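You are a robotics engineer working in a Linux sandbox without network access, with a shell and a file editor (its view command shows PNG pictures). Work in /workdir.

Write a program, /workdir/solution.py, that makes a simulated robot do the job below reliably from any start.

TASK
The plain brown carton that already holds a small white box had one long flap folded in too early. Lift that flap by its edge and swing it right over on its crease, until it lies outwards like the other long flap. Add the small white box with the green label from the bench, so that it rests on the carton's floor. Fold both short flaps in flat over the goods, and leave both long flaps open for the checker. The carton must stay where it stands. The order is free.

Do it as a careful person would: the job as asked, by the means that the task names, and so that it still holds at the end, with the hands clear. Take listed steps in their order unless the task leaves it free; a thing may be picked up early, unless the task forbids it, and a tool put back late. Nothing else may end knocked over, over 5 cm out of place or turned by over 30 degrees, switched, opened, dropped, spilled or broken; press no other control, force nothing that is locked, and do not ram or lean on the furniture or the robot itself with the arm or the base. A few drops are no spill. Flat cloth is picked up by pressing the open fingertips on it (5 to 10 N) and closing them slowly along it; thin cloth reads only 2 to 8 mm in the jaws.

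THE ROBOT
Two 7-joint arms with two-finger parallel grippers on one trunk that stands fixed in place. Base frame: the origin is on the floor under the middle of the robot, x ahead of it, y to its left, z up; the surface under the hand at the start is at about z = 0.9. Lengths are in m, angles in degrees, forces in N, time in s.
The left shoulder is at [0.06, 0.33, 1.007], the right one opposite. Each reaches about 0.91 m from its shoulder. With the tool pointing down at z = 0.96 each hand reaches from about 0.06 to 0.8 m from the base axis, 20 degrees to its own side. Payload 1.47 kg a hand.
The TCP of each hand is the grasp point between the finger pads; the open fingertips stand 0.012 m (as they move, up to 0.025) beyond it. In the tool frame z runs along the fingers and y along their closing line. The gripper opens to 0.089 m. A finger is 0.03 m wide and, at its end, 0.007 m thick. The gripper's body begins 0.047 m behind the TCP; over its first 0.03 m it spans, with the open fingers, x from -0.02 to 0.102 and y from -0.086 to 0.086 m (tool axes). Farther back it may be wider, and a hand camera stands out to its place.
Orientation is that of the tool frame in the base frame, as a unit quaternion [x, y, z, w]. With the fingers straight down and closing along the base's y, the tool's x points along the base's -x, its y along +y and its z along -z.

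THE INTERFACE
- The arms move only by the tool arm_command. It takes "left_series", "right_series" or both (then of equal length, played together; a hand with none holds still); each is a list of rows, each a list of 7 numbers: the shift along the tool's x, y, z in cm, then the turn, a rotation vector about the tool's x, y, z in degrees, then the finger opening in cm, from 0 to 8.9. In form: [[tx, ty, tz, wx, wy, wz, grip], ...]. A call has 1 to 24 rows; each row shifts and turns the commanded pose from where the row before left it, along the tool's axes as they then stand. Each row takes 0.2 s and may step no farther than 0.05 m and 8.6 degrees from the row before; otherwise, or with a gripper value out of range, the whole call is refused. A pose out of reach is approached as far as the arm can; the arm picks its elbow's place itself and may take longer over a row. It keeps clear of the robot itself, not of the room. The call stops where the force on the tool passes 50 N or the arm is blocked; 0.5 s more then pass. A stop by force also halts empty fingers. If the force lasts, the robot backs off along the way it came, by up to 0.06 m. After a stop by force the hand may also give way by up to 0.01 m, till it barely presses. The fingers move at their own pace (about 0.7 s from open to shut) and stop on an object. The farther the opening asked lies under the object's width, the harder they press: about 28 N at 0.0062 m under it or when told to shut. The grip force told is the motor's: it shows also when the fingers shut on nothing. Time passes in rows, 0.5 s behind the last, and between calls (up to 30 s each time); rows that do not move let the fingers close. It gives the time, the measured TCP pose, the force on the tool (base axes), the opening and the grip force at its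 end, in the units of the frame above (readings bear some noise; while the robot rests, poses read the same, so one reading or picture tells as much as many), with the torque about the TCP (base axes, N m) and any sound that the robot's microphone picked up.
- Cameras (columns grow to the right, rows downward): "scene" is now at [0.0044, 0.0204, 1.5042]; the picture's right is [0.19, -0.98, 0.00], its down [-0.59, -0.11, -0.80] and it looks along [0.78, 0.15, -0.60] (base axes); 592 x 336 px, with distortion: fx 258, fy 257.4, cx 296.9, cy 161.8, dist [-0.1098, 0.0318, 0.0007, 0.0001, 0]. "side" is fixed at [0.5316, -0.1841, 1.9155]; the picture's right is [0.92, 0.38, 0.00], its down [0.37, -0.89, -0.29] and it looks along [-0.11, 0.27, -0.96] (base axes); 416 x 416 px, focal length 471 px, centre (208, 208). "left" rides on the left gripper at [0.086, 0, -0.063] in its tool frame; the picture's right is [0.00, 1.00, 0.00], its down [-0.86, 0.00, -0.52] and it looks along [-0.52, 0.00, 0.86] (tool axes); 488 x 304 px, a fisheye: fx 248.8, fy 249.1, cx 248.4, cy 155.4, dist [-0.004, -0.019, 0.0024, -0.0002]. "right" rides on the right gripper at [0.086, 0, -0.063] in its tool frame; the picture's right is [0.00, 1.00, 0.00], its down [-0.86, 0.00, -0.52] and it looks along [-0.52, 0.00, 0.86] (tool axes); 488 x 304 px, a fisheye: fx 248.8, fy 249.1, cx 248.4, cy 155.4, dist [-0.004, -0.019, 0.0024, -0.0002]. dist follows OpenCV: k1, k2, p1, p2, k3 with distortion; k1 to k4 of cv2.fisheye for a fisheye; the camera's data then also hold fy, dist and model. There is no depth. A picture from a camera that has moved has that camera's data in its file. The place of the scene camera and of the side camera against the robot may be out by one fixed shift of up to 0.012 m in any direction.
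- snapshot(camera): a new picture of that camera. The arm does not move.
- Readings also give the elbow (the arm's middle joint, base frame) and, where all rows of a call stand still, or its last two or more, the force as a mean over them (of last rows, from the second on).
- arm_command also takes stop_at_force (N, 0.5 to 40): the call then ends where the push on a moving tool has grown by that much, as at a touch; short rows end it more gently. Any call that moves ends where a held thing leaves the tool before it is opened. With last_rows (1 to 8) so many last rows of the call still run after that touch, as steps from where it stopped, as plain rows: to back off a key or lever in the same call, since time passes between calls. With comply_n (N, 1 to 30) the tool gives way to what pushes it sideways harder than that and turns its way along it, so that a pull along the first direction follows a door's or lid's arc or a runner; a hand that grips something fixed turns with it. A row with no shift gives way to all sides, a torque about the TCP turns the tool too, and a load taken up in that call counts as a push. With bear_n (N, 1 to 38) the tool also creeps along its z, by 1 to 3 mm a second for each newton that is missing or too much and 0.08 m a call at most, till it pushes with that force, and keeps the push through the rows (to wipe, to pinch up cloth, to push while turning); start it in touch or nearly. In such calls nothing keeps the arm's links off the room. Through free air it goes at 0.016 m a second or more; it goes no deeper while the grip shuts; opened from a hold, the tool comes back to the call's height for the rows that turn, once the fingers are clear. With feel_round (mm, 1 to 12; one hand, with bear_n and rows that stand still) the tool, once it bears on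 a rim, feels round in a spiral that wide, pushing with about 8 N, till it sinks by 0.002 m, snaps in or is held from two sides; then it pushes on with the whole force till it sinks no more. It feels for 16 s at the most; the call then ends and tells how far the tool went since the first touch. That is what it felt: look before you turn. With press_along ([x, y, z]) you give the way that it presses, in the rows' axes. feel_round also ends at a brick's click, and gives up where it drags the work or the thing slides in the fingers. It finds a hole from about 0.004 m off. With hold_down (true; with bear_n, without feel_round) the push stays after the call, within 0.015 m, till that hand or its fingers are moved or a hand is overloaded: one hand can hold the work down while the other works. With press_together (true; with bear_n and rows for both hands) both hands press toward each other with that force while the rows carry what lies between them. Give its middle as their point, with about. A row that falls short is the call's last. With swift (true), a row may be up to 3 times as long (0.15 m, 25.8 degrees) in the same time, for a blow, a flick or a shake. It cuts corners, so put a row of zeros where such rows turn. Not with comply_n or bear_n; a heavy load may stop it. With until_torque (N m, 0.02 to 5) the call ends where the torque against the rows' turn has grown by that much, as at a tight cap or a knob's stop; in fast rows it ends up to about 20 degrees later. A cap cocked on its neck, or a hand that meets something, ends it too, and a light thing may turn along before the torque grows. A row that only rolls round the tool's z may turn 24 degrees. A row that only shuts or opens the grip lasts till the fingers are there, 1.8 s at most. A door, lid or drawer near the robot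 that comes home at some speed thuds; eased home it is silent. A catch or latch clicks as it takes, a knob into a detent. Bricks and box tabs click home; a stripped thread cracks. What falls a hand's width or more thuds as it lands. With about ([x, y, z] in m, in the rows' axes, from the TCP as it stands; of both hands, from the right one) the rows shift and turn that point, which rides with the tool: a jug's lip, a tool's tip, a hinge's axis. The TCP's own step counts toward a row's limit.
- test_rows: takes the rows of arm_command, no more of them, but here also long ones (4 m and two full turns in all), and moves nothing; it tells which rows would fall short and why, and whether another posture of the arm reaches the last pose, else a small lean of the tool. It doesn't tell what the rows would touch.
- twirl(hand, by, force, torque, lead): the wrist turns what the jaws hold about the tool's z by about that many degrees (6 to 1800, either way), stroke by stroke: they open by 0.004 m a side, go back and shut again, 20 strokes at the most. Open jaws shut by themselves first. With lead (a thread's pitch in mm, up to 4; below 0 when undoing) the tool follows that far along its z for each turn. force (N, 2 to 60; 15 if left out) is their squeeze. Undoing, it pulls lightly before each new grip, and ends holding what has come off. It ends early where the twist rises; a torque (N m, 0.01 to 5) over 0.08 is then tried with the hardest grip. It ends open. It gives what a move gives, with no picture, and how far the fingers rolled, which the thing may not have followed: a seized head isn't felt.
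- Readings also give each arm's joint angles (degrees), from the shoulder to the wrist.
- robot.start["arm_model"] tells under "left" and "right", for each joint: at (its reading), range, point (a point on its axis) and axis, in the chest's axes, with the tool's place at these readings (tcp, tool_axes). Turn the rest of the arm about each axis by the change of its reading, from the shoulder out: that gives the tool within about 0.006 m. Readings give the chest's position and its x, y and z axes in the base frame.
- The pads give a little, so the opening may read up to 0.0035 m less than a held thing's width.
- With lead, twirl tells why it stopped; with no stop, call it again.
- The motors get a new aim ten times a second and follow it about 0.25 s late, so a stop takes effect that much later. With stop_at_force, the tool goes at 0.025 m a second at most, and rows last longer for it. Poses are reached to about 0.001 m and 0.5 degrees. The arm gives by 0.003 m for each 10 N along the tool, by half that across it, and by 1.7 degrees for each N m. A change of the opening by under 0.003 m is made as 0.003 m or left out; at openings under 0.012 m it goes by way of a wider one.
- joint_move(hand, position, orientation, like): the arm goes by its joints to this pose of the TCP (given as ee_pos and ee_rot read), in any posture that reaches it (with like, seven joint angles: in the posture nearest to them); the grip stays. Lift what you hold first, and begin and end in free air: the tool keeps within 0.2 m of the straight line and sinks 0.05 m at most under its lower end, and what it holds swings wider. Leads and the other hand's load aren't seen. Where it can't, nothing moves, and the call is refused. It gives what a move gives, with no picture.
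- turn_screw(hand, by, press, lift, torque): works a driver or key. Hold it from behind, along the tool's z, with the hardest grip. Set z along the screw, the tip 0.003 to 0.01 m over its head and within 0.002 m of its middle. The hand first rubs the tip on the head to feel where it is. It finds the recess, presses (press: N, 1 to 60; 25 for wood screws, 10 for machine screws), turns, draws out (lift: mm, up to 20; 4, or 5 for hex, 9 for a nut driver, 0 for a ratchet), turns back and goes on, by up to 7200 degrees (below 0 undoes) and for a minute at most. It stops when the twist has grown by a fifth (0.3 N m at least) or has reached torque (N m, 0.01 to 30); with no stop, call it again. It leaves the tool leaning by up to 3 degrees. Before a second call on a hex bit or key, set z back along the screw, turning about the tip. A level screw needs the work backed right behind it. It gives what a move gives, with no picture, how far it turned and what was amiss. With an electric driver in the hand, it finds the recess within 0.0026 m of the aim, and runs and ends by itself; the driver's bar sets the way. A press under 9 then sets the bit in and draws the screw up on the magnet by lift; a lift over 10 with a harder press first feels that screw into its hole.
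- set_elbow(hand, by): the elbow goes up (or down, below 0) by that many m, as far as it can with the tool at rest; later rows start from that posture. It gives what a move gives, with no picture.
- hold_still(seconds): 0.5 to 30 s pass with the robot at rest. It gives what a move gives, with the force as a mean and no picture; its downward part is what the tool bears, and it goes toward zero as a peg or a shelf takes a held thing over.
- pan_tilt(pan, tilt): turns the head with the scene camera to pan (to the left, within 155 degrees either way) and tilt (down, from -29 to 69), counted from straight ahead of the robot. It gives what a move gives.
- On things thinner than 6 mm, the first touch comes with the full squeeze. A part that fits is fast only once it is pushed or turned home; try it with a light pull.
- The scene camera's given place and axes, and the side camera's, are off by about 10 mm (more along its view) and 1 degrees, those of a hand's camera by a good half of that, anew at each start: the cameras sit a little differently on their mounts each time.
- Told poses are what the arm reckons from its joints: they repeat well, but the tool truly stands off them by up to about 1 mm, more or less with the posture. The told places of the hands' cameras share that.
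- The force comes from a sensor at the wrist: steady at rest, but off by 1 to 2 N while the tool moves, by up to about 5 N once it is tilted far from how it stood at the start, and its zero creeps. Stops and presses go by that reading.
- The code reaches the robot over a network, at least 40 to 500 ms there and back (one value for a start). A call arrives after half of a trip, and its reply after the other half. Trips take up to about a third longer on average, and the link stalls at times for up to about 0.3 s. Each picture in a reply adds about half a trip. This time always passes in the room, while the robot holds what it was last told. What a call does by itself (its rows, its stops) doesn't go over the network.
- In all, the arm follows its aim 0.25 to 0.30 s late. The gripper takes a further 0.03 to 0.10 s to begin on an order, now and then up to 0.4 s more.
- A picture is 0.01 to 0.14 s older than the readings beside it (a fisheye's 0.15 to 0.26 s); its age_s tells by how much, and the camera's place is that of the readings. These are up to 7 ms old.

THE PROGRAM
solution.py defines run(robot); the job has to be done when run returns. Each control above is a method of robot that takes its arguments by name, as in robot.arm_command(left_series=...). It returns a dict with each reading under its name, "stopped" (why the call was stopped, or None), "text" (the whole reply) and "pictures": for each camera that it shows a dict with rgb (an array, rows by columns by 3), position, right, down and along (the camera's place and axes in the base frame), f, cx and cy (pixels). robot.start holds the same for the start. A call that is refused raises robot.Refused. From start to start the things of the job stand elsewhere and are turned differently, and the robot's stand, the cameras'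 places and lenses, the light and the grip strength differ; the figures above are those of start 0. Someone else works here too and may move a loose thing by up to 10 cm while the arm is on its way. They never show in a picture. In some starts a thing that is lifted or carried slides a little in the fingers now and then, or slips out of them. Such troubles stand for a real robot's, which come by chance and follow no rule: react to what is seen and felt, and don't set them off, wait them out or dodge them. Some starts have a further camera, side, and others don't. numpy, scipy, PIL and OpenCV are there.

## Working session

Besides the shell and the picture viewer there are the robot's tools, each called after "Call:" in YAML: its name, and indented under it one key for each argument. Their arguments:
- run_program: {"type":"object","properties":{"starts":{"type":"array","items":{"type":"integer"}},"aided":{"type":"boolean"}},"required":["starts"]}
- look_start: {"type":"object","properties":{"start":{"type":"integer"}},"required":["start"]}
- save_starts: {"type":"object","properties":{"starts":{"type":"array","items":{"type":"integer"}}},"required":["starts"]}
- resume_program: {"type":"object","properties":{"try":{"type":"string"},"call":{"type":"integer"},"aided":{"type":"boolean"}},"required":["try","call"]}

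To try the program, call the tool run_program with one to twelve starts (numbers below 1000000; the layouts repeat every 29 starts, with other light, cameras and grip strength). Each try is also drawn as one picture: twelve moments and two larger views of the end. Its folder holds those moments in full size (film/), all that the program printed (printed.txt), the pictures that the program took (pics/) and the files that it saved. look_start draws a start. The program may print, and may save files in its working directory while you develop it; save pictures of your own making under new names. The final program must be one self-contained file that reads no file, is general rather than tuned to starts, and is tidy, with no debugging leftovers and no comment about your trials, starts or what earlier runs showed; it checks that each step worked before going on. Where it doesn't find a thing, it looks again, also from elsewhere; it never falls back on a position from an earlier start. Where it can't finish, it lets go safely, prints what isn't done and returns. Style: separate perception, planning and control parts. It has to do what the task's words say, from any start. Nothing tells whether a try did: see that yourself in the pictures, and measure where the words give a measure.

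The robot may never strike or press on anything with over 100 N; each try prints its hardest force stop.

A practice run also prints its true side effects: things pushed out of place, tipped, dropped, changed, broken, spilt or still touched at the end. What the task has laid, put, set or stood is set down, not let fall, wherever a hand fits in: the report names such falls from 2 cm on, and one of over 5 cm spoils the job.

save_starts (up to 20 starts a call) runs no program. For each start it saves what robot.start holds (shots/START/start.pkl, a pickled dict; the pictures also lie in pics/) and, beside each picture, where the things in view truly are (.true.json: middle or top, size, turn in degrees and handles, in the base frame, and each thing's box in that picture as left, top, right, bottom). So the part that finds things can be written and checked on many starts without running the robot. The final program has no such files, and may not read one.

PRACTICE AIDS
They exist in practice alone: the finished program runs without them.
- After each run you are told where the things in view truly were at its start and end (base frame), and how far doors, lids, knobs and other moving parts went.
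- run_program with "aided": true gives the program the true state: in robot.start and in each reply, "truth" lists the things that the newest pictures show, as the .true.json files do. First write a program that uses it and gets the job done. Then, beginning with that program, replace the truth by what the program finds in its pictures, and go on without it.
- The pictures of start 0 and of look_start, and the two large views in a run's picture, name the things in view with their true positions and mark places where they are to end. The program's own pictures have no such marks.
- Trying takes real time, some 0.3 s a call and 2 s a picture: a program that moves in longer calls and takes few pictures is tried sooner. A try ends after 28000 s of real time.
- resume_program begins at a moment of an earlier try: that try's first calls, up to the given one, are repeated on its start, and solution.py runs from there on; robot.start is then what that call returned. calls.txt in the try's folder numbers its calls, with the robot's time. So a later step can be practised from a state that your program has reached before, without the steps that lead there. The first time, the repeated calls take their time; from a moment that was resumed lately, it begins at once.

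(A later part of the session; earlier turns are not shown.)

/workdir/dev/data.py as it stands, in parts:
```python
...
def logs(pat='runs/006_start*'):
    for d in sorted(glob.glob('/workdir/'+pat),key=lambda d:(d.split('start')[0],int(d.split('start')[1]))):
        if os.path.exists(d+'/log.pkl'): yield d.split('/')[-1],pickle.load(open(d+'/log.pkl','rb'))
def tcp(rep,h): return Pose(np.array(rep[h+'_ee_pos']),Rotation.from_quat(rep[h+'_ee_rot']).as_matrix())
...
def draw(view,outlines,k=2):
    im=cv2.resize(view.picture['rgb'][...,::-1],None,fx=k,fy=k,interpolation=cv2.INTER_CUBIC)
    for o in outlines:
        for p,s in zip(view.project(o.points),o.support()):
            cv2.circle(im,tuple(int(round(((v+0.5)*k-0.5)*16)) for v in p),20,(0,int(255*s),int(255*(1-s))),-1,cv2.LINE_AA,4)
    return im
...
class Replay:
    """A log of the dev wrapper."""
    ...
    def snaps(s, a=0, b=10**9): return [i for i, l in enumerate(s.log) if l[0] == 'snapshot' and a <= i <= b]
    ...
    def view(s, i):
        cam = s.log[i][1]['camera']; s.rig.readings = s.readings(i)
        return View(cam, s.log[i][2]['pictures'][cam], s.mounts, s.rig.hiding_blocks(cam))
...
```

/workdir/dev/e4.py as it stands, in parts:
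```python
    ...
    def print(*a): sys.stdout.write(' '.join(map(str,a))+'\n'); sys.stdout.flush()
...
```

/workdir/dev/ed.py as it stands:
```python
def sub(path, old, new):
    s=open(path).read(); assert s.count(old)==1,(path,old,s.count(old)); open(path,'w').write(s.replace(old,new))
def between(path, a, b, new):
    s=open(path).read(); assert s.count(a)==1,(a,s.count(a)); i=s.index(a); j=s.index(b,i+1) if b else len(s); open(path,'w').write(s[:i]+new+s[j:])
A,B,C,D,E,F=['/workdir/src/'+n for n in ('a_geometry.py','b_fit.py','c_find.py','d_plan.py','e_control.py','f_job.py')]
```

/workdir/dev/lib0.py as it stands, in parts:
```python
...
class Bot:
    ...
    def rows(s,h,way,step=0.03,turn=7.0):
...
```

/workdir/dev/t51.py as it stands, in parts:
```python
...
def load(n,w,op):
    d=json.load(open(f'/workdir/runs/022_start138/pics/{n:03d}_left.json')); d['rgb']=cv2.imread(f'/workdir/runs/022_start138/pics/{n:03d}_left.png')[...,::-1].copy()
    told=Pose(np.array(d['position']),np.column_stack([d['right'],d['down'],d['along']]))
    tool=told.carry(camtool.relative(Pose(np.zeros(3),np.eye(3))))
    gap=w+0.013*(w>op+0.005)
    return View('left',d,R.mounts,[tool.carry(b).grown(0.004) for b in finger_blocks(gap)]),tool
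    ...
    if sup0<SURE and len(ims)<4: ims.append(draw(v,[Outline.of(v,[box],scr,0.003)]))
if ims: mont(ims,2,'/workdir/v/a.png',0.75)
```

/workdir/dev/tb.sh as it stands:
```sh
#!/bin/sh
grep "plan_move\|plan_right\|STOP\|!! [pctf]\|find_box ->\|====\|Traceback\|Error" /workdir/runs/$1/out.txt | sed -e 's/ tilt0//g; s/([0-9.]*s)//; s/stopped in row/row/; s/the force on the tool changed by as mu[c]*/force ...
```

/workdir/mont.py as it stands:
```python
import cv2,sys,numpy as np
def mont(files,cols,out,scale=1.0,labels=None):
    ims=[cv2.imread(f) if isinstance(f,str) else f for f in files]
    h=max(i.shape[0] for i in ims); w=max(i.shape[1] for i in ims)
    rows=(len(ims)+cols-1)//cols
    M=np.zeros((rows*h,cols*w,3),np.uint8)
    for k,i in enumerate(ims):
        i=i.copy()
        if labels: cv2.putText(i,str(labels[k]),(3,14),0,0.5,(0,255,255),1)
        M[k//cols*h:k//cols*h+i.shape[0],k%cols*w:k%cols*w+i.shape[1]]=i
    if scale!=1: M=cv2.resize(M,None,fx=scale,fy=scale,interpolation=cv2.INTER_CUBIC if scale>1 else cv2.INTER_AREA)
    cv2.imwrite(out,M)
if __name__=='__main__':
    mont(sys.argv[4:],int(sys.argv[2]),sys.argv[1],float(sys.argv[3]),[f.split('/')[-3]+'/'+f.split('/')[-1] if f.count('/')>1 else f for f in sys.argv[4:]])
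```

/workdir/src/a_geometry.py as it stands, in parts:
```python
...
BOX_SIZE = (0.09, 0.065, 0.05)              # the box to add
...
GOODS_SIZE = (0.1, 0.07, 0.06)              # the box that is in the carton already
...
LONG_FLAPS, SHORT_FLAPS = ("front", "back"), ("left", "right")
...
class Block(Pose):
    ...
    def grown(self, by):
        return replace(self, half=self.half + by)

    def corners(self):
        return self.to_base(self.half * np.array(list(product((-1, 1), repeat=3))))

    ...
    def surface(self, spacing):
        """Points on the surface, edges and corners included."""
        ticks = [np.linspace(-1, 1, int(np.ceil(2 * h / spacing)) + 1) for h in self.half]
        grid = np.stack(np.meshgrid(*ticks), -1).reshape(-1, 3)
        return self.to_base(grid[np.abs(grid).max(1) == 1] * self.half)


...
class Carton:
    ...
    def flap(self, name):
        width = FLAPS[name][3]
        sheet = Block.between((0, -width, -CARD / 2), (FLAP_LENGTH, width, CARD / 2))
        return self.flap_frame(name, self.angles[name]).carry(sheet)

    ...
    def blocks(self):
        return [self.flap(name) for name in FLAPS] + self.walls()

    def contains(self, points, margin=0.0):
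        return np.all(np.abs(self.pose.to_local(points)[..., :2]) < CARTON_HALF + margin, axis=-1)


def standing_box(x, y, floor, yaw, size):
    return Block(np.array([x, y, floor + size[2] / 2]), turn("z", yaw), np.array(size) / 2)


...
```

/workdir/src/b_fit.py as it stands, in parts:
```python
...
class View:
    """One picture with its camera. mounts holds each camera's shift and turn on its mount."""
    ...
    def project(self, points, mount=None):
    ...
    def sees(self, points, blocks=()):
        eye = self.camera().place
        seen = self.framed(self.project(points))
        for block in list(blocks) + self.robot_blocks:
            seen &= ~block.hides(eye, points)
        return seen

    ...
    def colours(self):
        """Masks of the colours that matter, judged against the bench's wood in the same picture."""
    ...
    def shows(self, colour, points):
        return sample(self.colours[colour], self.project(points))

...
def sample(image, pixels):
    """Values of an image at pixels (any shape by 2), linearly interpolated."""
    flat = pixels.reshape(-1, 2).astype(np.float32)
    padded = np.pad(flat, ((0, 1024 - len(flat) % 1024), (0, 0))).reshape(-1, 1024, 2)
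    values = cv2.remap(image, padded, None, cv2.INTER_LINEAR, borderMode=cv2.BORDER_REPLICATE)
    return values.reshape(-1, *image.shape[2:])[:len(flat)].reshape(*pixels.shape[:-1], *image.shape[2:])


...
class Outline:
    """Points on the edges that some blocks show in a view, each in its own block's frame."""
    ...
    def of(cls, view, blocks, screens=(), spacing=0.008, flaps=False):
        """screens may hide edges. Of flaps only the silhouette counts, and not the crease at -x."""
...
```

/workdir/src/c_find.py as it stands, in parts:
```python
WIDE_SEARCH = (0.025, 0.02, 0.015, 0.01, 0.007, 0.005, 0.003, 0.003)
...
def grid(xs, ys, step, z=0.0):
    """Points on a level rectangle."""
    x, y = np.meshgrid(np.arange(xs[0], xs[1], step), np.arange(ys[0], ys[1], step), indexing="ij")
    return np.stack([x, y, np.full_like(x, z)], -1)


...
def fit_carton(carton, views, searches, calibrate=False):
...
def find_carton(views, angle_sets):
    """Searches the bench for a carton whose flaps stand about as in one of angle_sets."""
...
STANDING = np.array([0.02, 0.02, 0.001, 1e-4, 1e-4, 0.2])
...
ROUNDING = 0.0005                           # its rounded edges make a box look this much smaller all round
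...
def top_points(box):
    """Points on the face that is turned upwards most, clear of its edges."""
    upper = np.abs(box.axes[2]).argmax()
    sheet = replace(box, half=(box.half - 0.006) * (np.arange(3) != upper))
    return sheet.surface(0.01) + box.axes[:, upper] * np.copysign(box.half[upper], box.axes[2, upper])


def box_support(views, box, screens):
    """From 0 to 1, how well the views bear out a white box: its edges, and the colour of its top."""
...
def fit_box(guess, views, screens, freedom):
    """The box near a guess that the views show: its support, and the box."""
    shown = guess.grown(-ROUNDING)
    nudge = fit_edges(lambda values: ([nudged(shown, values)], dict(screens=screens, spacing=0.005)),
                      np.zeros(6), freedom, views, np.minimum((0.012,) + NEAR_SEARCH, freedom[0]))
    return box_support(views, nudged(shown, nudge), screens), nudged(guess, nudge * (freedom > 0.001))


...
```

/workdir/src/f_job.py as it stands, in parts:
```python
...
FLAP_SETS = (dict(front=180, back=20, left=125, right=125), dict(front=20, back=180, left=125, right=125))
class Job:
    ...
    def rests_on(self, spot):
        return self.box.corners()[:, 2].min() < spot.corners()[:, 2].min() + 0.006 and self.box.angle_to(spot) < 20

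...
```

```bash
cd /workdir && python3 - <<'E'
exec(open('/workdir/dev/ed.py').read())
sub(F,"spot.corners()[:, 2].min() + 0.006 and","spot.corners()[:, 2].min() + 0.009 and")
E
dev/tb.sh 021_start134; grep -c find_held runs/021_start134/out.txt; grep "find_held" runs/021_start134/out.txt | cut -c1-110 | sed 's/  */ /g' | head -50; for d in runs/019_* runs/02[01]_*; do echo $d $(grep "find_held" $d/out.txt | grep -vc "(0\.[0-9]s)") $(tail -1 $d/out.txt); done
```

```text
 #59 find_box [0.891, [0.406, 0.0379, 0.925] y4 h50)] 
#59 plan_move Move(right Grip([0.0, 0.0, 0.0187] z[0.0, 0.0, -1.0] o0.089 c0.0) P([0.406, 0.038, 0.944] y-176 z[0.0, 0.0, -1.0]) relay=None) 
 #98 STOP right row 13 (right hand): force [0.5291, -0.1271, 0.9487] [0.7, 0.0, 0.1] 0.064 []
 #109 find_box [0.319, [0.5303, -0.2329, 0.989] y90 h50)] 
 #118 find_box [0.718, [0.5315, -0.1079, 0.929] y30 h50)] 
 #125 find_box [0.376, [0.7458, 0.2091, 0.9325] y39 h65)] 
#125 plan_move Move(right Grip([0.0183, 0.0036, 0.0309] z[-0.2, -0.21, -0.96] o0.082 c11.4) P([0.512, -0.122, 0.956] y-150 z[0.07, 0.28, -0.96]) relay=[0.436, 0.092, 0.925] y-150 h50)) 
 !! take_box: the box was moved
 #155 find_box [0.466, [0.5188, -0.2168, 0.989] y1 h50)] 
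 #164 find_box [0.407, [0.7053, 0.1866, 0.945] y38 h90)] 
 #180 find_box [0.492, [0.745, 0.2085, 0.9325] y38 h65)] 
 #189 find_box [0.312, [0.1658, 0.8106, 0.945] y157 h90)] 
 #201 find_box [0.246, [0.0827, -0.4473, 0.945] y114 h90)] 
 #220 find_box [0.325, [0.5822, -0.4531, 0.945] y55 h90)] 
 #229 find_box [0.393, [0.7067, 0.1881, 0.945] y37 h90)] 
 #240 find_box [0.341, [0.1446, 0.2354, 0.945] y-0 h90)] 
 #247 find_box [0.530, [0.235, 0.5044, 0.9554] y0 tilt23 h90)] 
 #253 find_box [0.391, [0.2196, 0.2708, 0.945] y0 h90)] 
 #263 find_box [0.325, [0.2117, -0.0124, 0.925] y89 h50)] 
 #269 find_box [0.303, [0.2005, -0.4723, 0.925] y0 h50)] 
 #278 find_box [0.140, [0.6858, 0.2381, 0.945] y128 h90)] 
 #284 find_box [0.380, [0.7064, 0.1899, 0.925] y38 h50)] 
 #293 find_box [0.751, [0.5293, -0.1244, 0.929] y120 h50)] 
 #299 find_box [0.275, [0.6033, -0.466, 0.9325] y146 h65)] 
8
 #77 find_held -> Box([0.4061, 0.0393, 0.9316] y-176 tilt1 h50) (0.1s)
 #80 find_held -> Box([0.4061, 0.0393, 0.9316] y-176 tilt1 h50) (0.1s)
 #83 find_held -> Box([0.4054, 0.0392, 1.1237] y-176 tilt1 h50) (0.1s)
 #86 find_held -> Box([0.4305, 0.0066, 1.1239] y171 tilt1 h50) (4.9s)
 #89 find_held -> Box([0.4669, -0.0434, 1.1238] y152 tilt1 h50) (4.4s)
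 #92 find_held -> Box([0.5039, -0.0923, 1.1236] y133 tilt1 h50) (0.1s)
 #95 find_held -> Box([0.5294, -0.127, 1.065] y120 tilt1 h50) (0.1s)
 #100 find_held -> Box([0.5291, -0.1257, 0.9266] y120 tilt1 h50) (4.8s)
runs/019_start116 0 end t 330.2 calls 199 cpu 50
runs/019_start117 2 end t 340.0 calls 156 cpu 39
runs/019_start118 1 end t 695.2 calls 351 cpu 133
runs/019_start119 1 end t 283.6 calls 141 cpu 43
runs/019_start120 3 end t 401.1 calls 208 cpu 59
runs/019_start121 2 end t 285.3 calls 144 cpu 53
runs/019_start122 0 end t 312.8 calls 159 cpu 31
runs/019_start123 2 end t 290.0 calls 145 cpu 39
runs/020_start124 0 end t 250.9 calls 150 cpu 29
runs/020_start125 1 end t 304.4 calls 178 cpu 50
runs/020_start126 0 end t 361.1 calls 192 cpu 50
runs/020_start127 0 end t 310.8 calls 145 cpu 28
runs/020_start128 0 end t 279.7 calls 154 cpu 27
runs/020_start129 1 end t 254.3 calls 152 cpu 31
runs/021_start130 3 end t 283.4 calls 152 cpu 51
runs/021_start131 1 end t 310.6 calls 150 cpu 37
runs/021_start132 4 end t 428.7 calls 194 cpu 64
runs/021_start133 2 end t 374.7 calls 198 cpu 52
runs/021_start134 3 end t 675.5 calls 335 cpu 151
runs/021_start135 1 end t 315.1 calls 183 cpu 47
runs/021_start136 0 end t 289.8 calls 156 cpu 32
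runs/021_start137 1 end t 356.6 calls 185 cpu 56
```

```bash
cd /workdir && sed -n '/#100 find_held/,/#155 find_box/p' runs/021_start134/out.txt | cut -c1-230 | sed 's/  */ /g'; cat dev/t43.py; grep -n "fit_carton" runs/021_start134/out.txt | head -5
```

```text
 #100 find_held -> Box([0.5291, -0.1257, 0.9266] y120 tilt1 h50) (4.8s)
#100 t190 > let_go
#102 t199 > seek_box
 #102 t199 > inspect [0.529, -0.126, 0.927]
 #109 find_boxes -> [[0.319, Box([0.5303, -0.2329, 0.989] y90 tilt0 h50)], [0.269, Box([0.5368, -0.22, 0.989] y-0 tilt0 h50)], [0.256, Box([0.5279, -0.1919, 1.009] y90 tilt0 h90)]..17] (1.1s)
 #109 track_box -> [0.592, Box([0.5259, -0.2328, 0.9615] y90 tilt12 h50)] (1.2s)
 #109 track_box -> [0.354, Box([0.5185, -0.2204, 0.985] y1 tilt2 h50)] (1.0s)
 #109 track_box -> [0.329, Box([0.5276, -0.2021, 0.9953] y100 tilt3 h90)] (1.0s)
 #109 find_box -> [0.319, Box([0.5303, -0.2329, 0.989] y90 tilt0 h50)] (4.3s)
 #109 find_boxes -> [[0.888, Box([0.4063, 0.038, 0.925] y3 tilt0 h50)], [0.888, Box([0.4063, 0.038, 0.925] y3 tilt0 h50)], [0.887, Box([0.4063, 0.038, 0.925] y3 tilt0 h50)]..21] (4.2s)
 #109 t209 > inspect [0.406, 0.038, 0.925]
 #118 find_boxes -> [[0.718, Box([0.5315, -0.1079, 0.929] y30 tilt0 h50)], [0.434, Box([0.5084, -0.0962, 0.949] y11 tilt0 h90)], [0.415, Box([0.5298, -0.0964, 0.929] y65 tilt0 h50)]..16] (1.0s)
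 #118 track_box -> [0.877, Box([0.5337, -0.1147, 0.9182] y31 tilt8 h50)] (1.1s)
 #118 track_box -> [0.722, Box([0.5153, -0.1026, 0.9434] y31 tilt5 h90)] (1.1s)
 #118 track_box -> [0.746, Box([0.5333, -0.1035, 0.9392] y31 tilt10 h50)] (1.1s)
 #118 find_box -> [0.718, Box([0.5315, -0.1079, 0.929] y30 tilt0 h50)] (4.2s)
 #118 t231 > inspect [0.729, 0.209, 0.925]
 #125 find_boxes -> [[0.376, Box([0.7458, 0.2091, 0.9325] y39 tilt0 h65)], [0.371, Box([0.7068, 0.1881, 0.945] y37 tilt0 h90)], [0.332, Box([0.7131, 0.1979, 0.945] y101 tilt0 h90)]..15] (1.0s)
 #125 track_box -> [0.502, Box([0.7469, 0.2103, 0.909] y39 tilt3 h65)] (0.7s)
 #125 track_box -> [0.525, Box([0.7009, 0.1905, 0.9124] y38 tilt3 h90)] (0.7s)
 #125 track_box -> [0.370, Box([0.7123, 0.1973, 0.9531] y101 tilt3 h90)] (0.6s)
 #125 find_box -> [0.376, Box([0.7458, 0.2091, 0.9325] y39 tilt0 h65)] (3.0s)
#125 plan_move -> Move(right Grip([0.0183, 0.0036, 0.0309] z[-0.2, -0.21, -0.96] o0.082 c11.4) P([0.512, -0.122, 0.956] y-150 z[0.07, 0.28, -0.96]) relay=Box([0.436, 0.092, 0.925] y-150 tilt0 h50)) (5.9s)
#125 t246 > take_box Move(right Grip([0.0183, 0.0036, 0.0309] z[-0.2, -0.21, -0.96] o0.082 c11.4) P([0.512, -0.122, 0.956] y-150 z[0.07, 0.28, -0.96]) relay=Box([0.436, 0.092, 0.925] y-150 tilt0 h50))
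 #132 track_box -> [0.009, Box([0.5446, -0.1303, 0.929] y-150 tilt0 h50)] (0.4s)
 !! take_box: the box was moved
#133 t270 > let_go
#133 t270 > check_carton
 #147 read_flaps -> Carton([0.5291, -0.1795] 0.2 [181.4, 179.6, 123.1, 123.1]) (3.3s)
 fit_carton Carton([0.5288, -0.1794] 0.2 [181.5, 179.5, 123.0, 123.0])
 #147 carton_support -> 0.878 (0.0s)
 #147 carton_support -> 0.878 (0.0s)
#147 t288 > seek_box
 #147 t288 > inspect [0.531, -0.108, 0.929]
 #155 find_boxes -> [[0.466, Box([0.5188, -0.2168, 0.989] y1 tilt0 h50)], [0.422, Box([0.5314, -0.2333, 0.989] y90 tilt0 h50)], [0.367, Box([0.5343, -0.2282, 0.9965] y86 tilt0 h65)]..14] (1.0s)
# redo each inspect of a run
from data import *
import re
for run in sys.argv[1:]:
    r=Replay(run); r.calibrate(); J=Job.__new__(Job); place=None
    for line in open(f'/workdir/runs/{run}/out.txt'):
        m=re.search(r'> inspect (\[.*\])',line)
        if m: place=np.array(eval(m[1]))
        m=re.search(r'#(\d+) find_box -> \[([0-9.]+), (.*?)\] \(',line)
        if not m: continue
        i=int(m[1]); vs=[r.view(k) for k in r.snaps(0,i)[-2:]]
        J.carton=r.carton(i); J.goods=r.box(i,'box of wood screws'); J.fallen=False
        s,b=find_box(vs,J.resting_places(place),J.fixed_blocks())
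        print(run,i,'old',m[2],m[3],'new %.3f'%s,b and (b.place,round(b.half[2]*2000),round(np.degrees(np.arccos(min(1,b.axes[2,2]))))))
7:fit_carton Carton([0.529, -0.1793] 0.1 [181.3, 21.5, 123.2, 123.3])
13:    fit_carton Carton([0.5291, -0.1795] 0.2 [181.4, 179.6, 123.1, 123.1])
68:  fit_carton Carton([0.5288, -0.1794] 0.2 [181.5, 179.5, 123.0, 123.0])
186:    fit_carton Carton([0.5292, -0.1796] 0.2 [182.1, 180.0, 0.7, 1.1])
```

```bash
cd /workdir && cat > dev/t53.py <<'E'
from data import *
R=Replay('021_start134')
ids=R.snaps(0,30)[:7]; views=[R.view(i) for i in ids]
sup,c=find_carton(views[:3],FLAP_SETS); c=fit_carton(c,views,WIDE_SEARCH,calibrate=True); c=replace(c,angles={**c.angles,'back':179.6})
goods=standing_box(0.529,-0.2395,0.904,90,GOODS_SIZE); scr=c.blocks()+[goods]
box=standing_box(0.5293,-0.1244,0.904,120,BOX_SIZE)
ims=[]
for end in (109,118,155,293):
    for i in R.snaps(0,end)[-2:]:
        v=R.view(i); s,b=fit_box(box,[v],scr,STANDING); print(i,s,b.place,box_support([v],box.grown(-ROUNDING),scr))
        p=v.project(box.place).astype(int); x0=np.clip(p[0]-70,0,488-140); y0=np.clip(p[1]-60,0,304-120)
        im=draw(v,[Outline.of(v,[box],scr,0.005)],3)[3*y0:3*y0+360,3*x0:3*x0+420]
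        m=cv2.resize((np.stack([v.colours['card'],v.colours['green'],v.colours['white']],-1)*255).astype(np.uint8)[y0:y0+120,x0:x0+140],None,fx=3,fy=3,interpolation=0)
        ims+=[im,m]
        top=top_points(box); print('   rgb',np.percentile(sample(v.rgb,v.project(top)),[10,50,90],axis=0).round().tolist(), v.shows('white',top).mean())
mont(ims,4,'/workdir/v/a.png',0.85)
E
timeout 300 python3 -u dev/t53.py
```

```text
106 0.810404614083045 [ 0.529 -0.125  0.929] 0.7417962914658209
   rgb [[171.0, 146.0, 123.0], [192.0, 163.0, 134.0], [210.0, 177.0, 146.0]] 1.0
109 0.014512284736714814 [ 0.528 -0.124  0.929] 0.01220305822184965
   rgb [[170.0, 143.0, 117.0], [187.0, 158.0, 129.0], [191.0, 161.0, 133.0]] 0.0004960318
115 0.3847156065674413 [ 0.527 -0.126  0.929] 0.10669638600841683
   rgb [[179.0, 155.0, 129.0], [187.0, 162.0, 136.0], [192.0, 166.0, 140.0]] 0.9047619
118 0.6735673648412106 [ 0.527 -0.125  0.929] 0.47550770924629926
   rgb [[164.0, 141.0, 120.0], [187.0, 162.0, 134.0], [191.0, 165.0, 138.0]] 0.96825397
152 0.7616974583485324 [ 0.528 -0.125  0.929] 0.6605286820493373
   rgb [[140.0, 119.0, 101.0], [158.0, 134.0, 110.0], [177.0, 150.0, 124.0]] 1.0
155 0.07925563499135661 [ 0.529 -0.126  0.929] 0.07737018489841987
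   rgb [[169.0, 143.0, 117.0], [188.0, 159.0, 130.0], [193.0, 163.0, 135.0]] 0.08643353
290 0.6098608974505503 [ 0.529 -0.124  0.929] 0.6527998070575404
   rgb [[171.0, 145.0, 121.0], [193.0, 164.0, 135.0], [205.0, 174.0, 143.0]] 1.0
293 0.840098729514989 [ 0.528 -0.126  0.929] 0.7529444824997357
   rgb [[177.0, 149.0, 121.0], [196.0, 165.0, 135.0], [201.0, 170.0, 140.0]] 1.0
```

View /workdir/v/a.png

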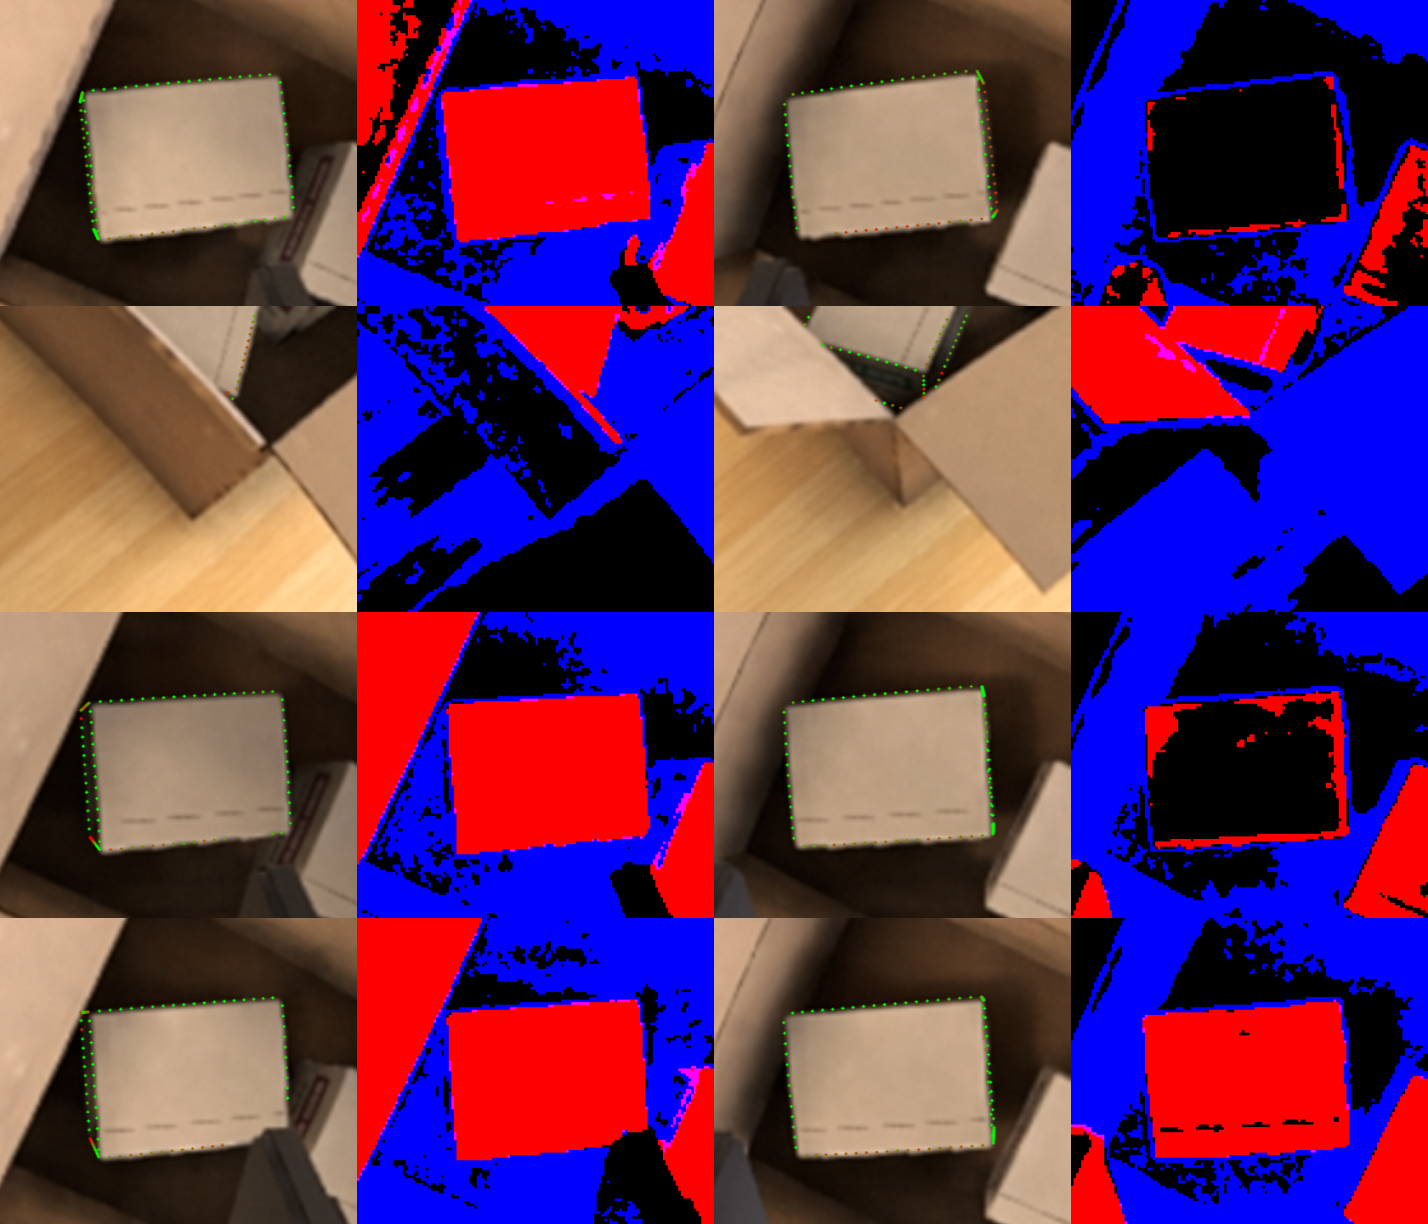

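```bash
cd /workdir && cat > dev/t54.py <<'E'
# dataset of all inspects: views, carton, goods, reference box
from data import *
import re
out=[]
for d in sorted(glob.glob('/workdir/runs/01[3-9]_*')+glob.glob('/workdir/runs/02*_*')):
    run=d.split('/')[-1]
    if not os.path.exists(d+'/log.pkl') or not os.path.exists(d+'/out.txt'): continue
    R=Replay(run); txt=open(d+'/out.txt').read()
    ids=R.snaps(0,40)[:7]
    if [R.log[i][1]['camera'] for i in ids[:3]]!=['scene','left','right']: print('skip',run); continue
    views=[R.view(i) for i in ids]
    sup,c=find_carton(views[:3],FLAP_SETS); c=fit_carton(c,views,WIDE_SEARCH,calibrate=True); c=replace(c,angles={**c.angles,'back':180.})
    if sup<0.3 or c.angles['left']<100: print('skip',run); continue
    goods=standing_box(c.place[0],c.place[1]-0.06,0.904,90,GOODS_SIZE); place=None; n=0
    rec=lambda i:(lambda v:dict(name=v.name,pic=v.picture,blocks=v.robot_blocks))(R.view(i))
    for line in txt.split('\n'):
        m=re.search(r'> inspect (\[.*\])',line)
        if m: place=np.array(eval(m[1]))
        m=re.search(r'#(\d+) find_box -> \[([0-9.]+), Box\((\[.*?\]) y(-?\d+) tilt(\d+) h(\d+)',line)
        if not m: continue
        i=int(m[1]); n+=1
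        out.append(dict(run=run,i=i,views=[rec(k) for k in R.snaps(0,i)[-2:]],mounts=dict(R.mounts),carton=c,goods=goods,place=place,sup=float(m[2]),at=np.array(eval(m[3])),yaw=float(m[4]),tilt=float(m[5]),h=int(m[6])))
    print(run,n)
pickle.dump(out,open('/workdir/dev/insp.pkl','wb')); print(len(out))
E
timeout 570 python3 -u dev/t54.py | tr '\n' ';'
```

```text
013_start47 53;013_start48 2;013_start49 2;013_start50 3;013_start52 2;014_start47 5;014_start53 2;014_start54 2;014_start55 6;014_start56 2;014_start57 5;015_start0 3;015_start11 3;016_start0 3;016_start11 3;017_start0 4;017_start11 7;018_start0 12;018_start12 41;019_start116 3;019_start117 2;019_start118 7;019_start119 2;019_start120 3;019_start121 2;019_start122 2;019_start123 2;020_start124 2;020_start125 3;020_start126 3;020_start127 2;020_start128 2;020_start129 2;021_start130 2;021_start131 2;021_start132 3;021_start133 3;021_start134 20;021_start135 3;021_start136 2;021_start137 3;023_start138 2;237;
```

```bash
cd /workdir && cat > dev/t55.py <<'E'
from data import *
D=pickle.load(open('/workdir/dev/insp.pkl','rb'))
def tones(v):
    red, green, blue = np.moveaxis(np.log(v.rgb + 8), -1, 0)
    tone = np.stack([red - blue, red - green, green], -1)
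    woody = tone[(np.abs(tone[..., 0] - 0.7) < 0.3) & (np.abs(tone[..., 1] - 0.23) < 0.16)]
    wood = np.median(woody[woody[:, 2] >= np.percentile(woody[:, 2], 50)], axis=0)
    return (tone-wood).astype(np.float32),wood
seen=set()
for d in D:
    c=d['carton']; vs=[View(r['name'],r['pic'],d['mounts'],r['blocks']) for r in d['views']]
    if d['h']!=50 or d['tilt']>0 or (d['sup']<0.7 and d['i']!=109): continue
    box=standing_box(*d['at'][:2],d['at'][2]-0.025,d['yaw'],BOX_SIZE)
    if d['run']=='021_start134' and d['i']==109: box=standing_box(0.5293,-0.1244,0.904,120,BOX_SIZE)
    inside=bool(c.contains(box.place))
    if (d['run'],inside) in seen: continue
    seen.add((d['run'],inside)); o=[]
    for v in vs:
        T,w=tones(v); top=top_points(box); top=top[v.sees(top,c.blocks())]
        if len(top)<5: continue
        t=sample(T,v.project(top)); o.append('wood %.2f %.2f | top %.2f %.2f %.2f'%(w[0],w[1],*np.median(t,0)))
    print(d['run'],'IN ' if inside else 'out','%.2f'%d['sup'],'   '.join(o))
E
timeout 570 python3 -u dev/t55.py > v/tones.txt; grep IN v/tones.txt | cut -c5-; grep out v/tones.txt | awk '{print $9}' | sort -n | tr '\n' ' '
```

```text
start48 IN  0.79 wood 0.64 0.23 | top -0.42 -0.14 -0.04   wood 0.57 0.24 | top -0.34 -0.14 0.16
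start49 IN  0.78 wood 0.60 0.24 | top -0.40 -0.15 -0.02   wood 0.55 0.25 | top -0.34 -0.15 0.24
start50 IN  0.77 wood 0.55 0.21 | top -0.44 -0.16 -0.05   wood 0.54 0.21 | top -0.40 -0.15 0.13
start52 IN  0.85 wood 0.62 0.28 | top -0.38 -0.14 -0.07   wood 0.58 0.28 | top -0.34 -0.14 0.26
start47 IN  0.87 wood 0.62 0.21 | top -0.40 -0.13 -0.08   wood 0.52 0.20 | top -0.28 -0.13 0.18
start53 IN  0.78 wood 0.67 0.24 | top -0.35 -0.10 -0.11   wood 0.60 0.24 | top -0.27 -0.09 -0.02
start54 IN  0.79 wood 0.58 0.23 | top -0.42 -0.14 -0.08   wood 0.53 0.23 | top -0.35 -0.14 0.04
start55 IN  0.80 wood 0.69 0.27 | top -0.37 -0.11 -0.08   wood 0.60 0.27 | top -0.27 -0.11 0.14
start56 IN  0.85 wood 0.61 0.24 | top -0.43 -0.15 -0.04   wood 0.55 0.24 | top -0.36 -0.14 0.02
start57 IN  0.80 wood 0.73 0.28 | top -0.38 -0.12 -0.08   wood 0.64 0.28 | top -0.28 -0.12 0.14
start0 IN  0.82 wood 0.60 0.25 | top -0.38 -0.12 -0.09   wood 0.53 0.25 | top -0.29 -0.12 0.04
start11 IN  0.81 wood 0.63 0.23 | top -0.41 -0.15 -0.02   wood 0.56 0.24 | top -0.33 -0.15 0.23
start0 IN  0.78 wood 0.60 0.25 | top -0.39 -0.12 -0.06   wood 0.52 0.25 | top -0.30 -0.12 0.05
start11 IN  0.81 wood 0.62 0.23 | top -0.41 -0.14 -0.02   wood 0.57 0.24 | top -0.34 -0.15 0.21
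start0 IN  0.77 wood 0.61 0.25 | top -0.39 -0.12 -0.06   wood 0.53 0.25 | top -0.30 -0.12 0.04
start11 IN  0.83 wood 0.62 0.24 | top -0.41 -0.15 -0.07   wood 0.57 0.24 | top -0.34 -0.15 0.23
start0 IN  0.77 wood 0.60 0.25 | top -0.38 -0.12 -0.09   wood 0.52 0.25 | top -0.29 -0.12 0.02
start12 IN  0.78 wood 0.60 0.23 | top -0.42 -0.15 -0.01   wood 0.56 0.23 | top -0.36 -0.15 0.22
start116 IN  0.78 wood 0.58 0.23 | top -0.43 -0.15 -0.04   wood 0.55 0.24 | top -0.40 -0.15 0.19
start117 IN  0.78 wood 0.54 0.19 | top -0.42 -0.13 -0.14   wood 0.49 0.19 | top -0.36 -0.13 0.04
start118 IN  0.84 wood 0.72 0.28 | top -0.39 -0.13 -0.08   wood 0.66 0.29 | top -0.33 -0.13 0.08
start119 IN  0.83 wood 0.66 0.28 | top -0.42 -0.15 0.03   wood 0.62 0.29 | top -0.35 -0.15 0.22
start120 IN  0.79 wood 0.71 0.27 | top -0.40 -0.13 -0.12   wood 0.63 0.27 | top -0.31 -0.13 0.15
start121 IN  0.74 wood 0.68 0.25 | top -0.42 -0.14 -0.06   wood 0.62 0.25 | top -0.35 -0.14 0.06
start122 IN  0.88 wood 0.58 0.20 | top -0.40 -0.13 -0.07   wood 0.52 0.21 | top -0.33 -0.14 0.05
start123 IN  0.82 wood 0.64 0.27 | top -0.41 -0.14 -0.07   wood 0.58 0.26 | top -0.33 -0.13 0.10
start124 IN  0.81 wood 0.61 0.21 | top -0.43 -0.14 0.01   wood 0.55 0.21 | top -0.35 -0.13 0.10
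start125 IN  0.77 wood 0.63 0.23 | top -0.41 -0.15 -0.02   wood 0.56 0.23 | top -0.33 -0.15 0.27
start126 IN  0.82 wood 0.64 0.25 | top -0.42 -0.15 -0.04   wood 0.57 0.25 | top -0.34 -0.15 0.10
start127 IN  0.84 wood 0.62 0.23 | top -0.44 -0.15 -0.03   wood 0.55 0.23 | top -0.35 -0.15 0.16
start128 IN  0.82 wood 0.61 0.25 | top -0.46 -0.16 -0.01   wood 0.59 0.25 | top -0.41 -0.16 0.18
start129 IN  0.84 wood 0.70 0.29 | top -0.41 -0.14 -0.04   wood 0.63 0.29 | top -0.33 -0.14 0.17
start130 IN  0.80 wood 0.69 0.26 | top -0.38 -0.12 -0.09   wood 0.62 0.26 | top -0.30 -0.12 0.05
start131 IN  0.76 wood 0.67 0.27 | top -0.39 -0.15 0.02   wood 0.61 0.27 | top -0.31 -0.15 0.26
start132 IN  0.77 wood 0.56 0.20 | top -0.42 -0.14 -0.04   wood 0.53 0.20 | top -0.37 -0.13 0.06
start133 IN  0.80 wood 0.63 0.26 | top -0.43 -0.16 -0.01   wood 0.59 0.26 | top -0.39 -0.16 0.22
start134 IN  0.32 wood 0.65 0.25 | top -0.31 -0.09 -0.10   wood 0.58 0.26 | top -0.23 -0.09 0.03
start135 IN  0.81 wood 0.74 0.29 | top -0.44 -0.15 -0.01   wood 0.69 0.29 | top -0.36 -0.16 0.20
start136 IN  0.81 wood 0.64 0.25 | top -0.43 -0.16 -0.02   wood 0.61 0.26 | top -0.39 -0.16 0.16
start137 IN  0.77 wood 0.71 0.26 | top -0.42 -0.14 -0.08   wood 0.65 0.26 | top -0.34 -0.14 0.16
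start138 IN  0.82 wood 0.69 0.26 | top -0.44 -0.15 -0.14   wood 0.60 0.26 | top -0.35 -0.14 -0.17
-0.56 -0.55 -0.53 -0.52 -0.51 -0.51 -0.51 -0.51 -0.51 -0.51 -0.51 -0.51 -0.51 -0.51 -0.51 -0.51 -0.51 -0.50 -0.50 -0.50 -0.50 -0.50 -0.50 -0.50 -0.50 -0.50 -0.49 -0.49 -0.49 -0.49 -0.48 -0.48 -0.48 -0.48 -0.48 -0.48 -0.48 -0.48 -0.47 -0.47 -0.47 -0.46 
```

```bash
cd /workdir && cat > dev/t56.py <<'E'
from data import *
D=pickle.load(open('/workdir/dev/insp.pkl','rb'))
def tones(v):
    red, green, blue = np.moveaxis(np.log(v.rgb + 8), -1, 0)
    tone = np.stack([red - blue, red - green, green], -1)
    woody = tone[(np.abs(tone[..., 0] - 0.7) < 0.3) & (np.abs(tone[..., 1] - 0.23) < 0.16)]
    bright=woody[woody[:, 2] >= np.percentile(woody[:, 2], 50)]
    return tone.astype(np.float32),np.percentile(bright[:,0],[50,75,85,92])
seen=set(); rows={True:[],False:[]}; bench=[]; card=[]
for d in D:
    c=d['carton']; vs=[View(r['name'],r['pic'],d['mounts'],r['blocks']) for r in d['views']]
    if d['h']!=50 or d['tilt']>0 or (d['sup']<0.7 and d['i']!=109): continue
    box=standing_box(*d['at'][:2],d['at'][2]-0.025,d['yaw'],BOX_SIZE)
    if d['run']=='021_start134' and d['i']==109: box=standing_box(0.5293,-0.1244,0.904,120,BOX_SIZE)
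    inside=bool(c.contains(box.place))
    if (d['run'],inside) in seen: continue
    seen.add((d['run'],inside))
    for v in vs:
        T,w=tones(v); top=top_points(box); top=top[v.sees(top,c.blocks())]
        if len(top)<5: continue
        rows[inside].append(np.percentile(sample(T,v.project(top))[:,0],80)-w)
        if not inside:
            p=grid(box.place[0]+np.array([-.12,.05]),box.place[1]+np.array([-.12,.12]),0.005,0.9).reshape(-1,3); p=p[v.sees(p,c.blocks()+[box.grown(0.01)])&(v.shows('wood',p)>0.5)]
            if len(p)>50: bench.append(np.percentile(sample(T,v.project(p))[:,0],2)-w)
        p=np.vstack([c.flap(n).grown(np.array([-.01,-.01,0])).surface(0.01) for n in LONG_FLAPS]); p=p[v.sees(p,[c.flap(n) for n in SHORT_FLAPS])]
        if len(p)>50: card.append(np.percentile(sample(T,v.project(p))[:,0],20)-w)
for n,r in (('top in',rows[True]),('top out',rows[False]),('bench',bench),('card',card)):
    print(n,len(r)); print(np.percentile(r,[0,10,50,90,100],axis=0).T.round(2))
E
timeout 570 python3 -u dev/t56.py
```

```text
top in 82
[[-0.44 -0.42 -0.37 -0.29 -0.22]
 [-0.52 -0.49 -0.45 -0.4  -0.35]
 [-0.55 -0.53 -0.48 -0.44 -0.4 ]
 [-0.59 -0.57 -0.53 -0.48 -0.43]]
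top out 84
[[-0.57 -0.51 -0.48 -0.46 -0.42]
 [-0.68 -0.57 -0.54 -0.51 -0.5 ]
 [-0.71 -0.62 -0.58 -0.54 -0.52]
 [-0.74 -0.66 -0.62 -0.56 -0.55]]
bench 84
[[-0.19 -0.17 -0.13 -0.09 -0.06]
 [-0.3  -0.24 -0.19 -0.15 -0.11]
 [-0.33 -0.3  -0.22 -0.18 -0.13]
 [-0.37 -0.33 -0.26 -0.21 -0.16]]
card 124
[[-0.25 -0.14 -0.1  -0.03 -0.02]
 [-0.32 -0.21 -0.16 -0.13 -0.11]
 [-0.38 -0.26 -0.2  -0.17 -0.15]
 [-0.41 -0.3  -0.24 -0.21 -0.18]]
```

```bash
cd /workdir && cat > dev/t57.py <<'E'
from data import *
D=pickle.load(open('/workdir/dev/insp.pkl','rb'))
def tones(v):
    red, green, blue = np.moveaxis(np.log(v.rgb + 8), -1, 0)
    tone = np.stack([red - blue, red - green, green], -1)
    woody = tone[(np.abs(tone[..., 0] - 0.7) < 0.3) & (np.abs(tone[..., 1] - 0.23) < 0.16)]
    bright=woody[woody[:, 2] >= np.percentile(woody[:, 2], 50)]
    return tone.astype(np.float32),np.percentile(bright[:,0],[50,80]),np.median(bright,0)
first={}
for run in sorted({d['run'] for d in D}):
    R=Replay(run)
    for i in R.snaps(0,40)[:3]:
        v=R.view(i); first[run,v.name]=tones(v)[1:]
pickle.dump(first,open('/workdir/dev/first.pkl','wb'))
seen=set(); rows={True:[],False:[]}; bench=[]; card=[]; shift={True:[],False:[]}
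for d in D:
    c=d['carton']; vs=[View(r['name'],r['pic'],d['mounts'],r['blocks']) for r in d['views']]
    if d['h']!=50 or d['tilt']>0 or (d['sup']<0.7 and d['i']!=109): continue
    box=standing_box(*d['at'][:2],d['at'][2]-0.025,d['yaw'],BOX_SIZE)
    if d['run']=='021_start134' and d['i']==109: box=standing_box(0.5293,-0.1244,0.904,120,BOX_SIZE)
    inside=bool(c.contains(box.place))
    if (d['run'],inside) in seen: continue
    seen.add((d['run'],inside))
    for v in vs:
        T,own,_=tones(v); w=first[d['run'],v.name][0]; top=top_points(box); top=top[v.sees(top,c.blocks())]
        if len(top)<5: continue
        shift[inside].append(w-own[0])
        rows[inside].append(np.percentile(sample(T,v.project(top))[:,0],80)-w)
        if not inside:
            p=grid(box.place[0]+np.array([-.12,.05]),box.place[1]+np.array([-.12,.12]),0.005,0.9).reshape(-1,3); p=p[v.sees(p,c.blocks()+[box.grown(0.01)])&(v.shows('wood',p)>0.5)]
            if len(p)>50: bench.append(np.percentile(sample(T,v.project(p))[:,0],2)-w)
        p=np.vstack([c.flap(n).grown(np.array([-.01,-.01,0])).surface(0.01) for n in LONG_FLAPS]); p=p[v.sees(p,[c.flap(n) for n in SHORT_FLAPS])]
        if len(p)>50: card.append(np.percentile(sample(T,v.project(p))[:,0],20)-w)
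for n,r in (('top in',rows[True]),('top out',rows[False]),('bench',bench),('card',card),('shift in',shift[True]),('shift out',shift[False])):
    print(n,len(r)); print(np.percentile(r,[0,10,50,90,100],axis=0).T.round(2))
for cam in ('scene','left','right'): print(cam,np.percentile([v[0][1]-v[0][0] for k,v in first.items() if k[1]==cam],[0,50,100]))
E
timeout 570 python3 -u dev/t57.py
```

```text
top in 82
[[-0.44 -0.41 -0.38 -0.34 -0.25]
 [-0.49 -0.47 -0.44 -0.4  -0.33]]
top out 84
[[-0.56 -0.51 -0.48 -0.46 -0.37]
 [-0.63 -0.58 -0.55 -0.53 -0.48]]
bench 84
[[-0.19 -0.17 -0.13 -0.09 -0.06]
 [-0.26 -0.24 -0.2  -0.16 -0.13]]
card 124
[[-0.17 -0.13 -0.09 -0.07 -0.06]
 [-0.28 -0.21 -0.15 -0.13 -0.13]]
shift in 82
[[-0.06 -0.03  0.01  0.06  0.09]
 [ 0.    0.04  0.06  0.12  0.14]]
shift out 84
[[-0.08 -0.02  0.    0.01  0.04]
 [ 0.04  0.05  0.07  0.09  0.12]]
scene [0.06  0.069 0.094]
left [0.053 0.069 0.116]
right [0.044 0.057 0.079]
```

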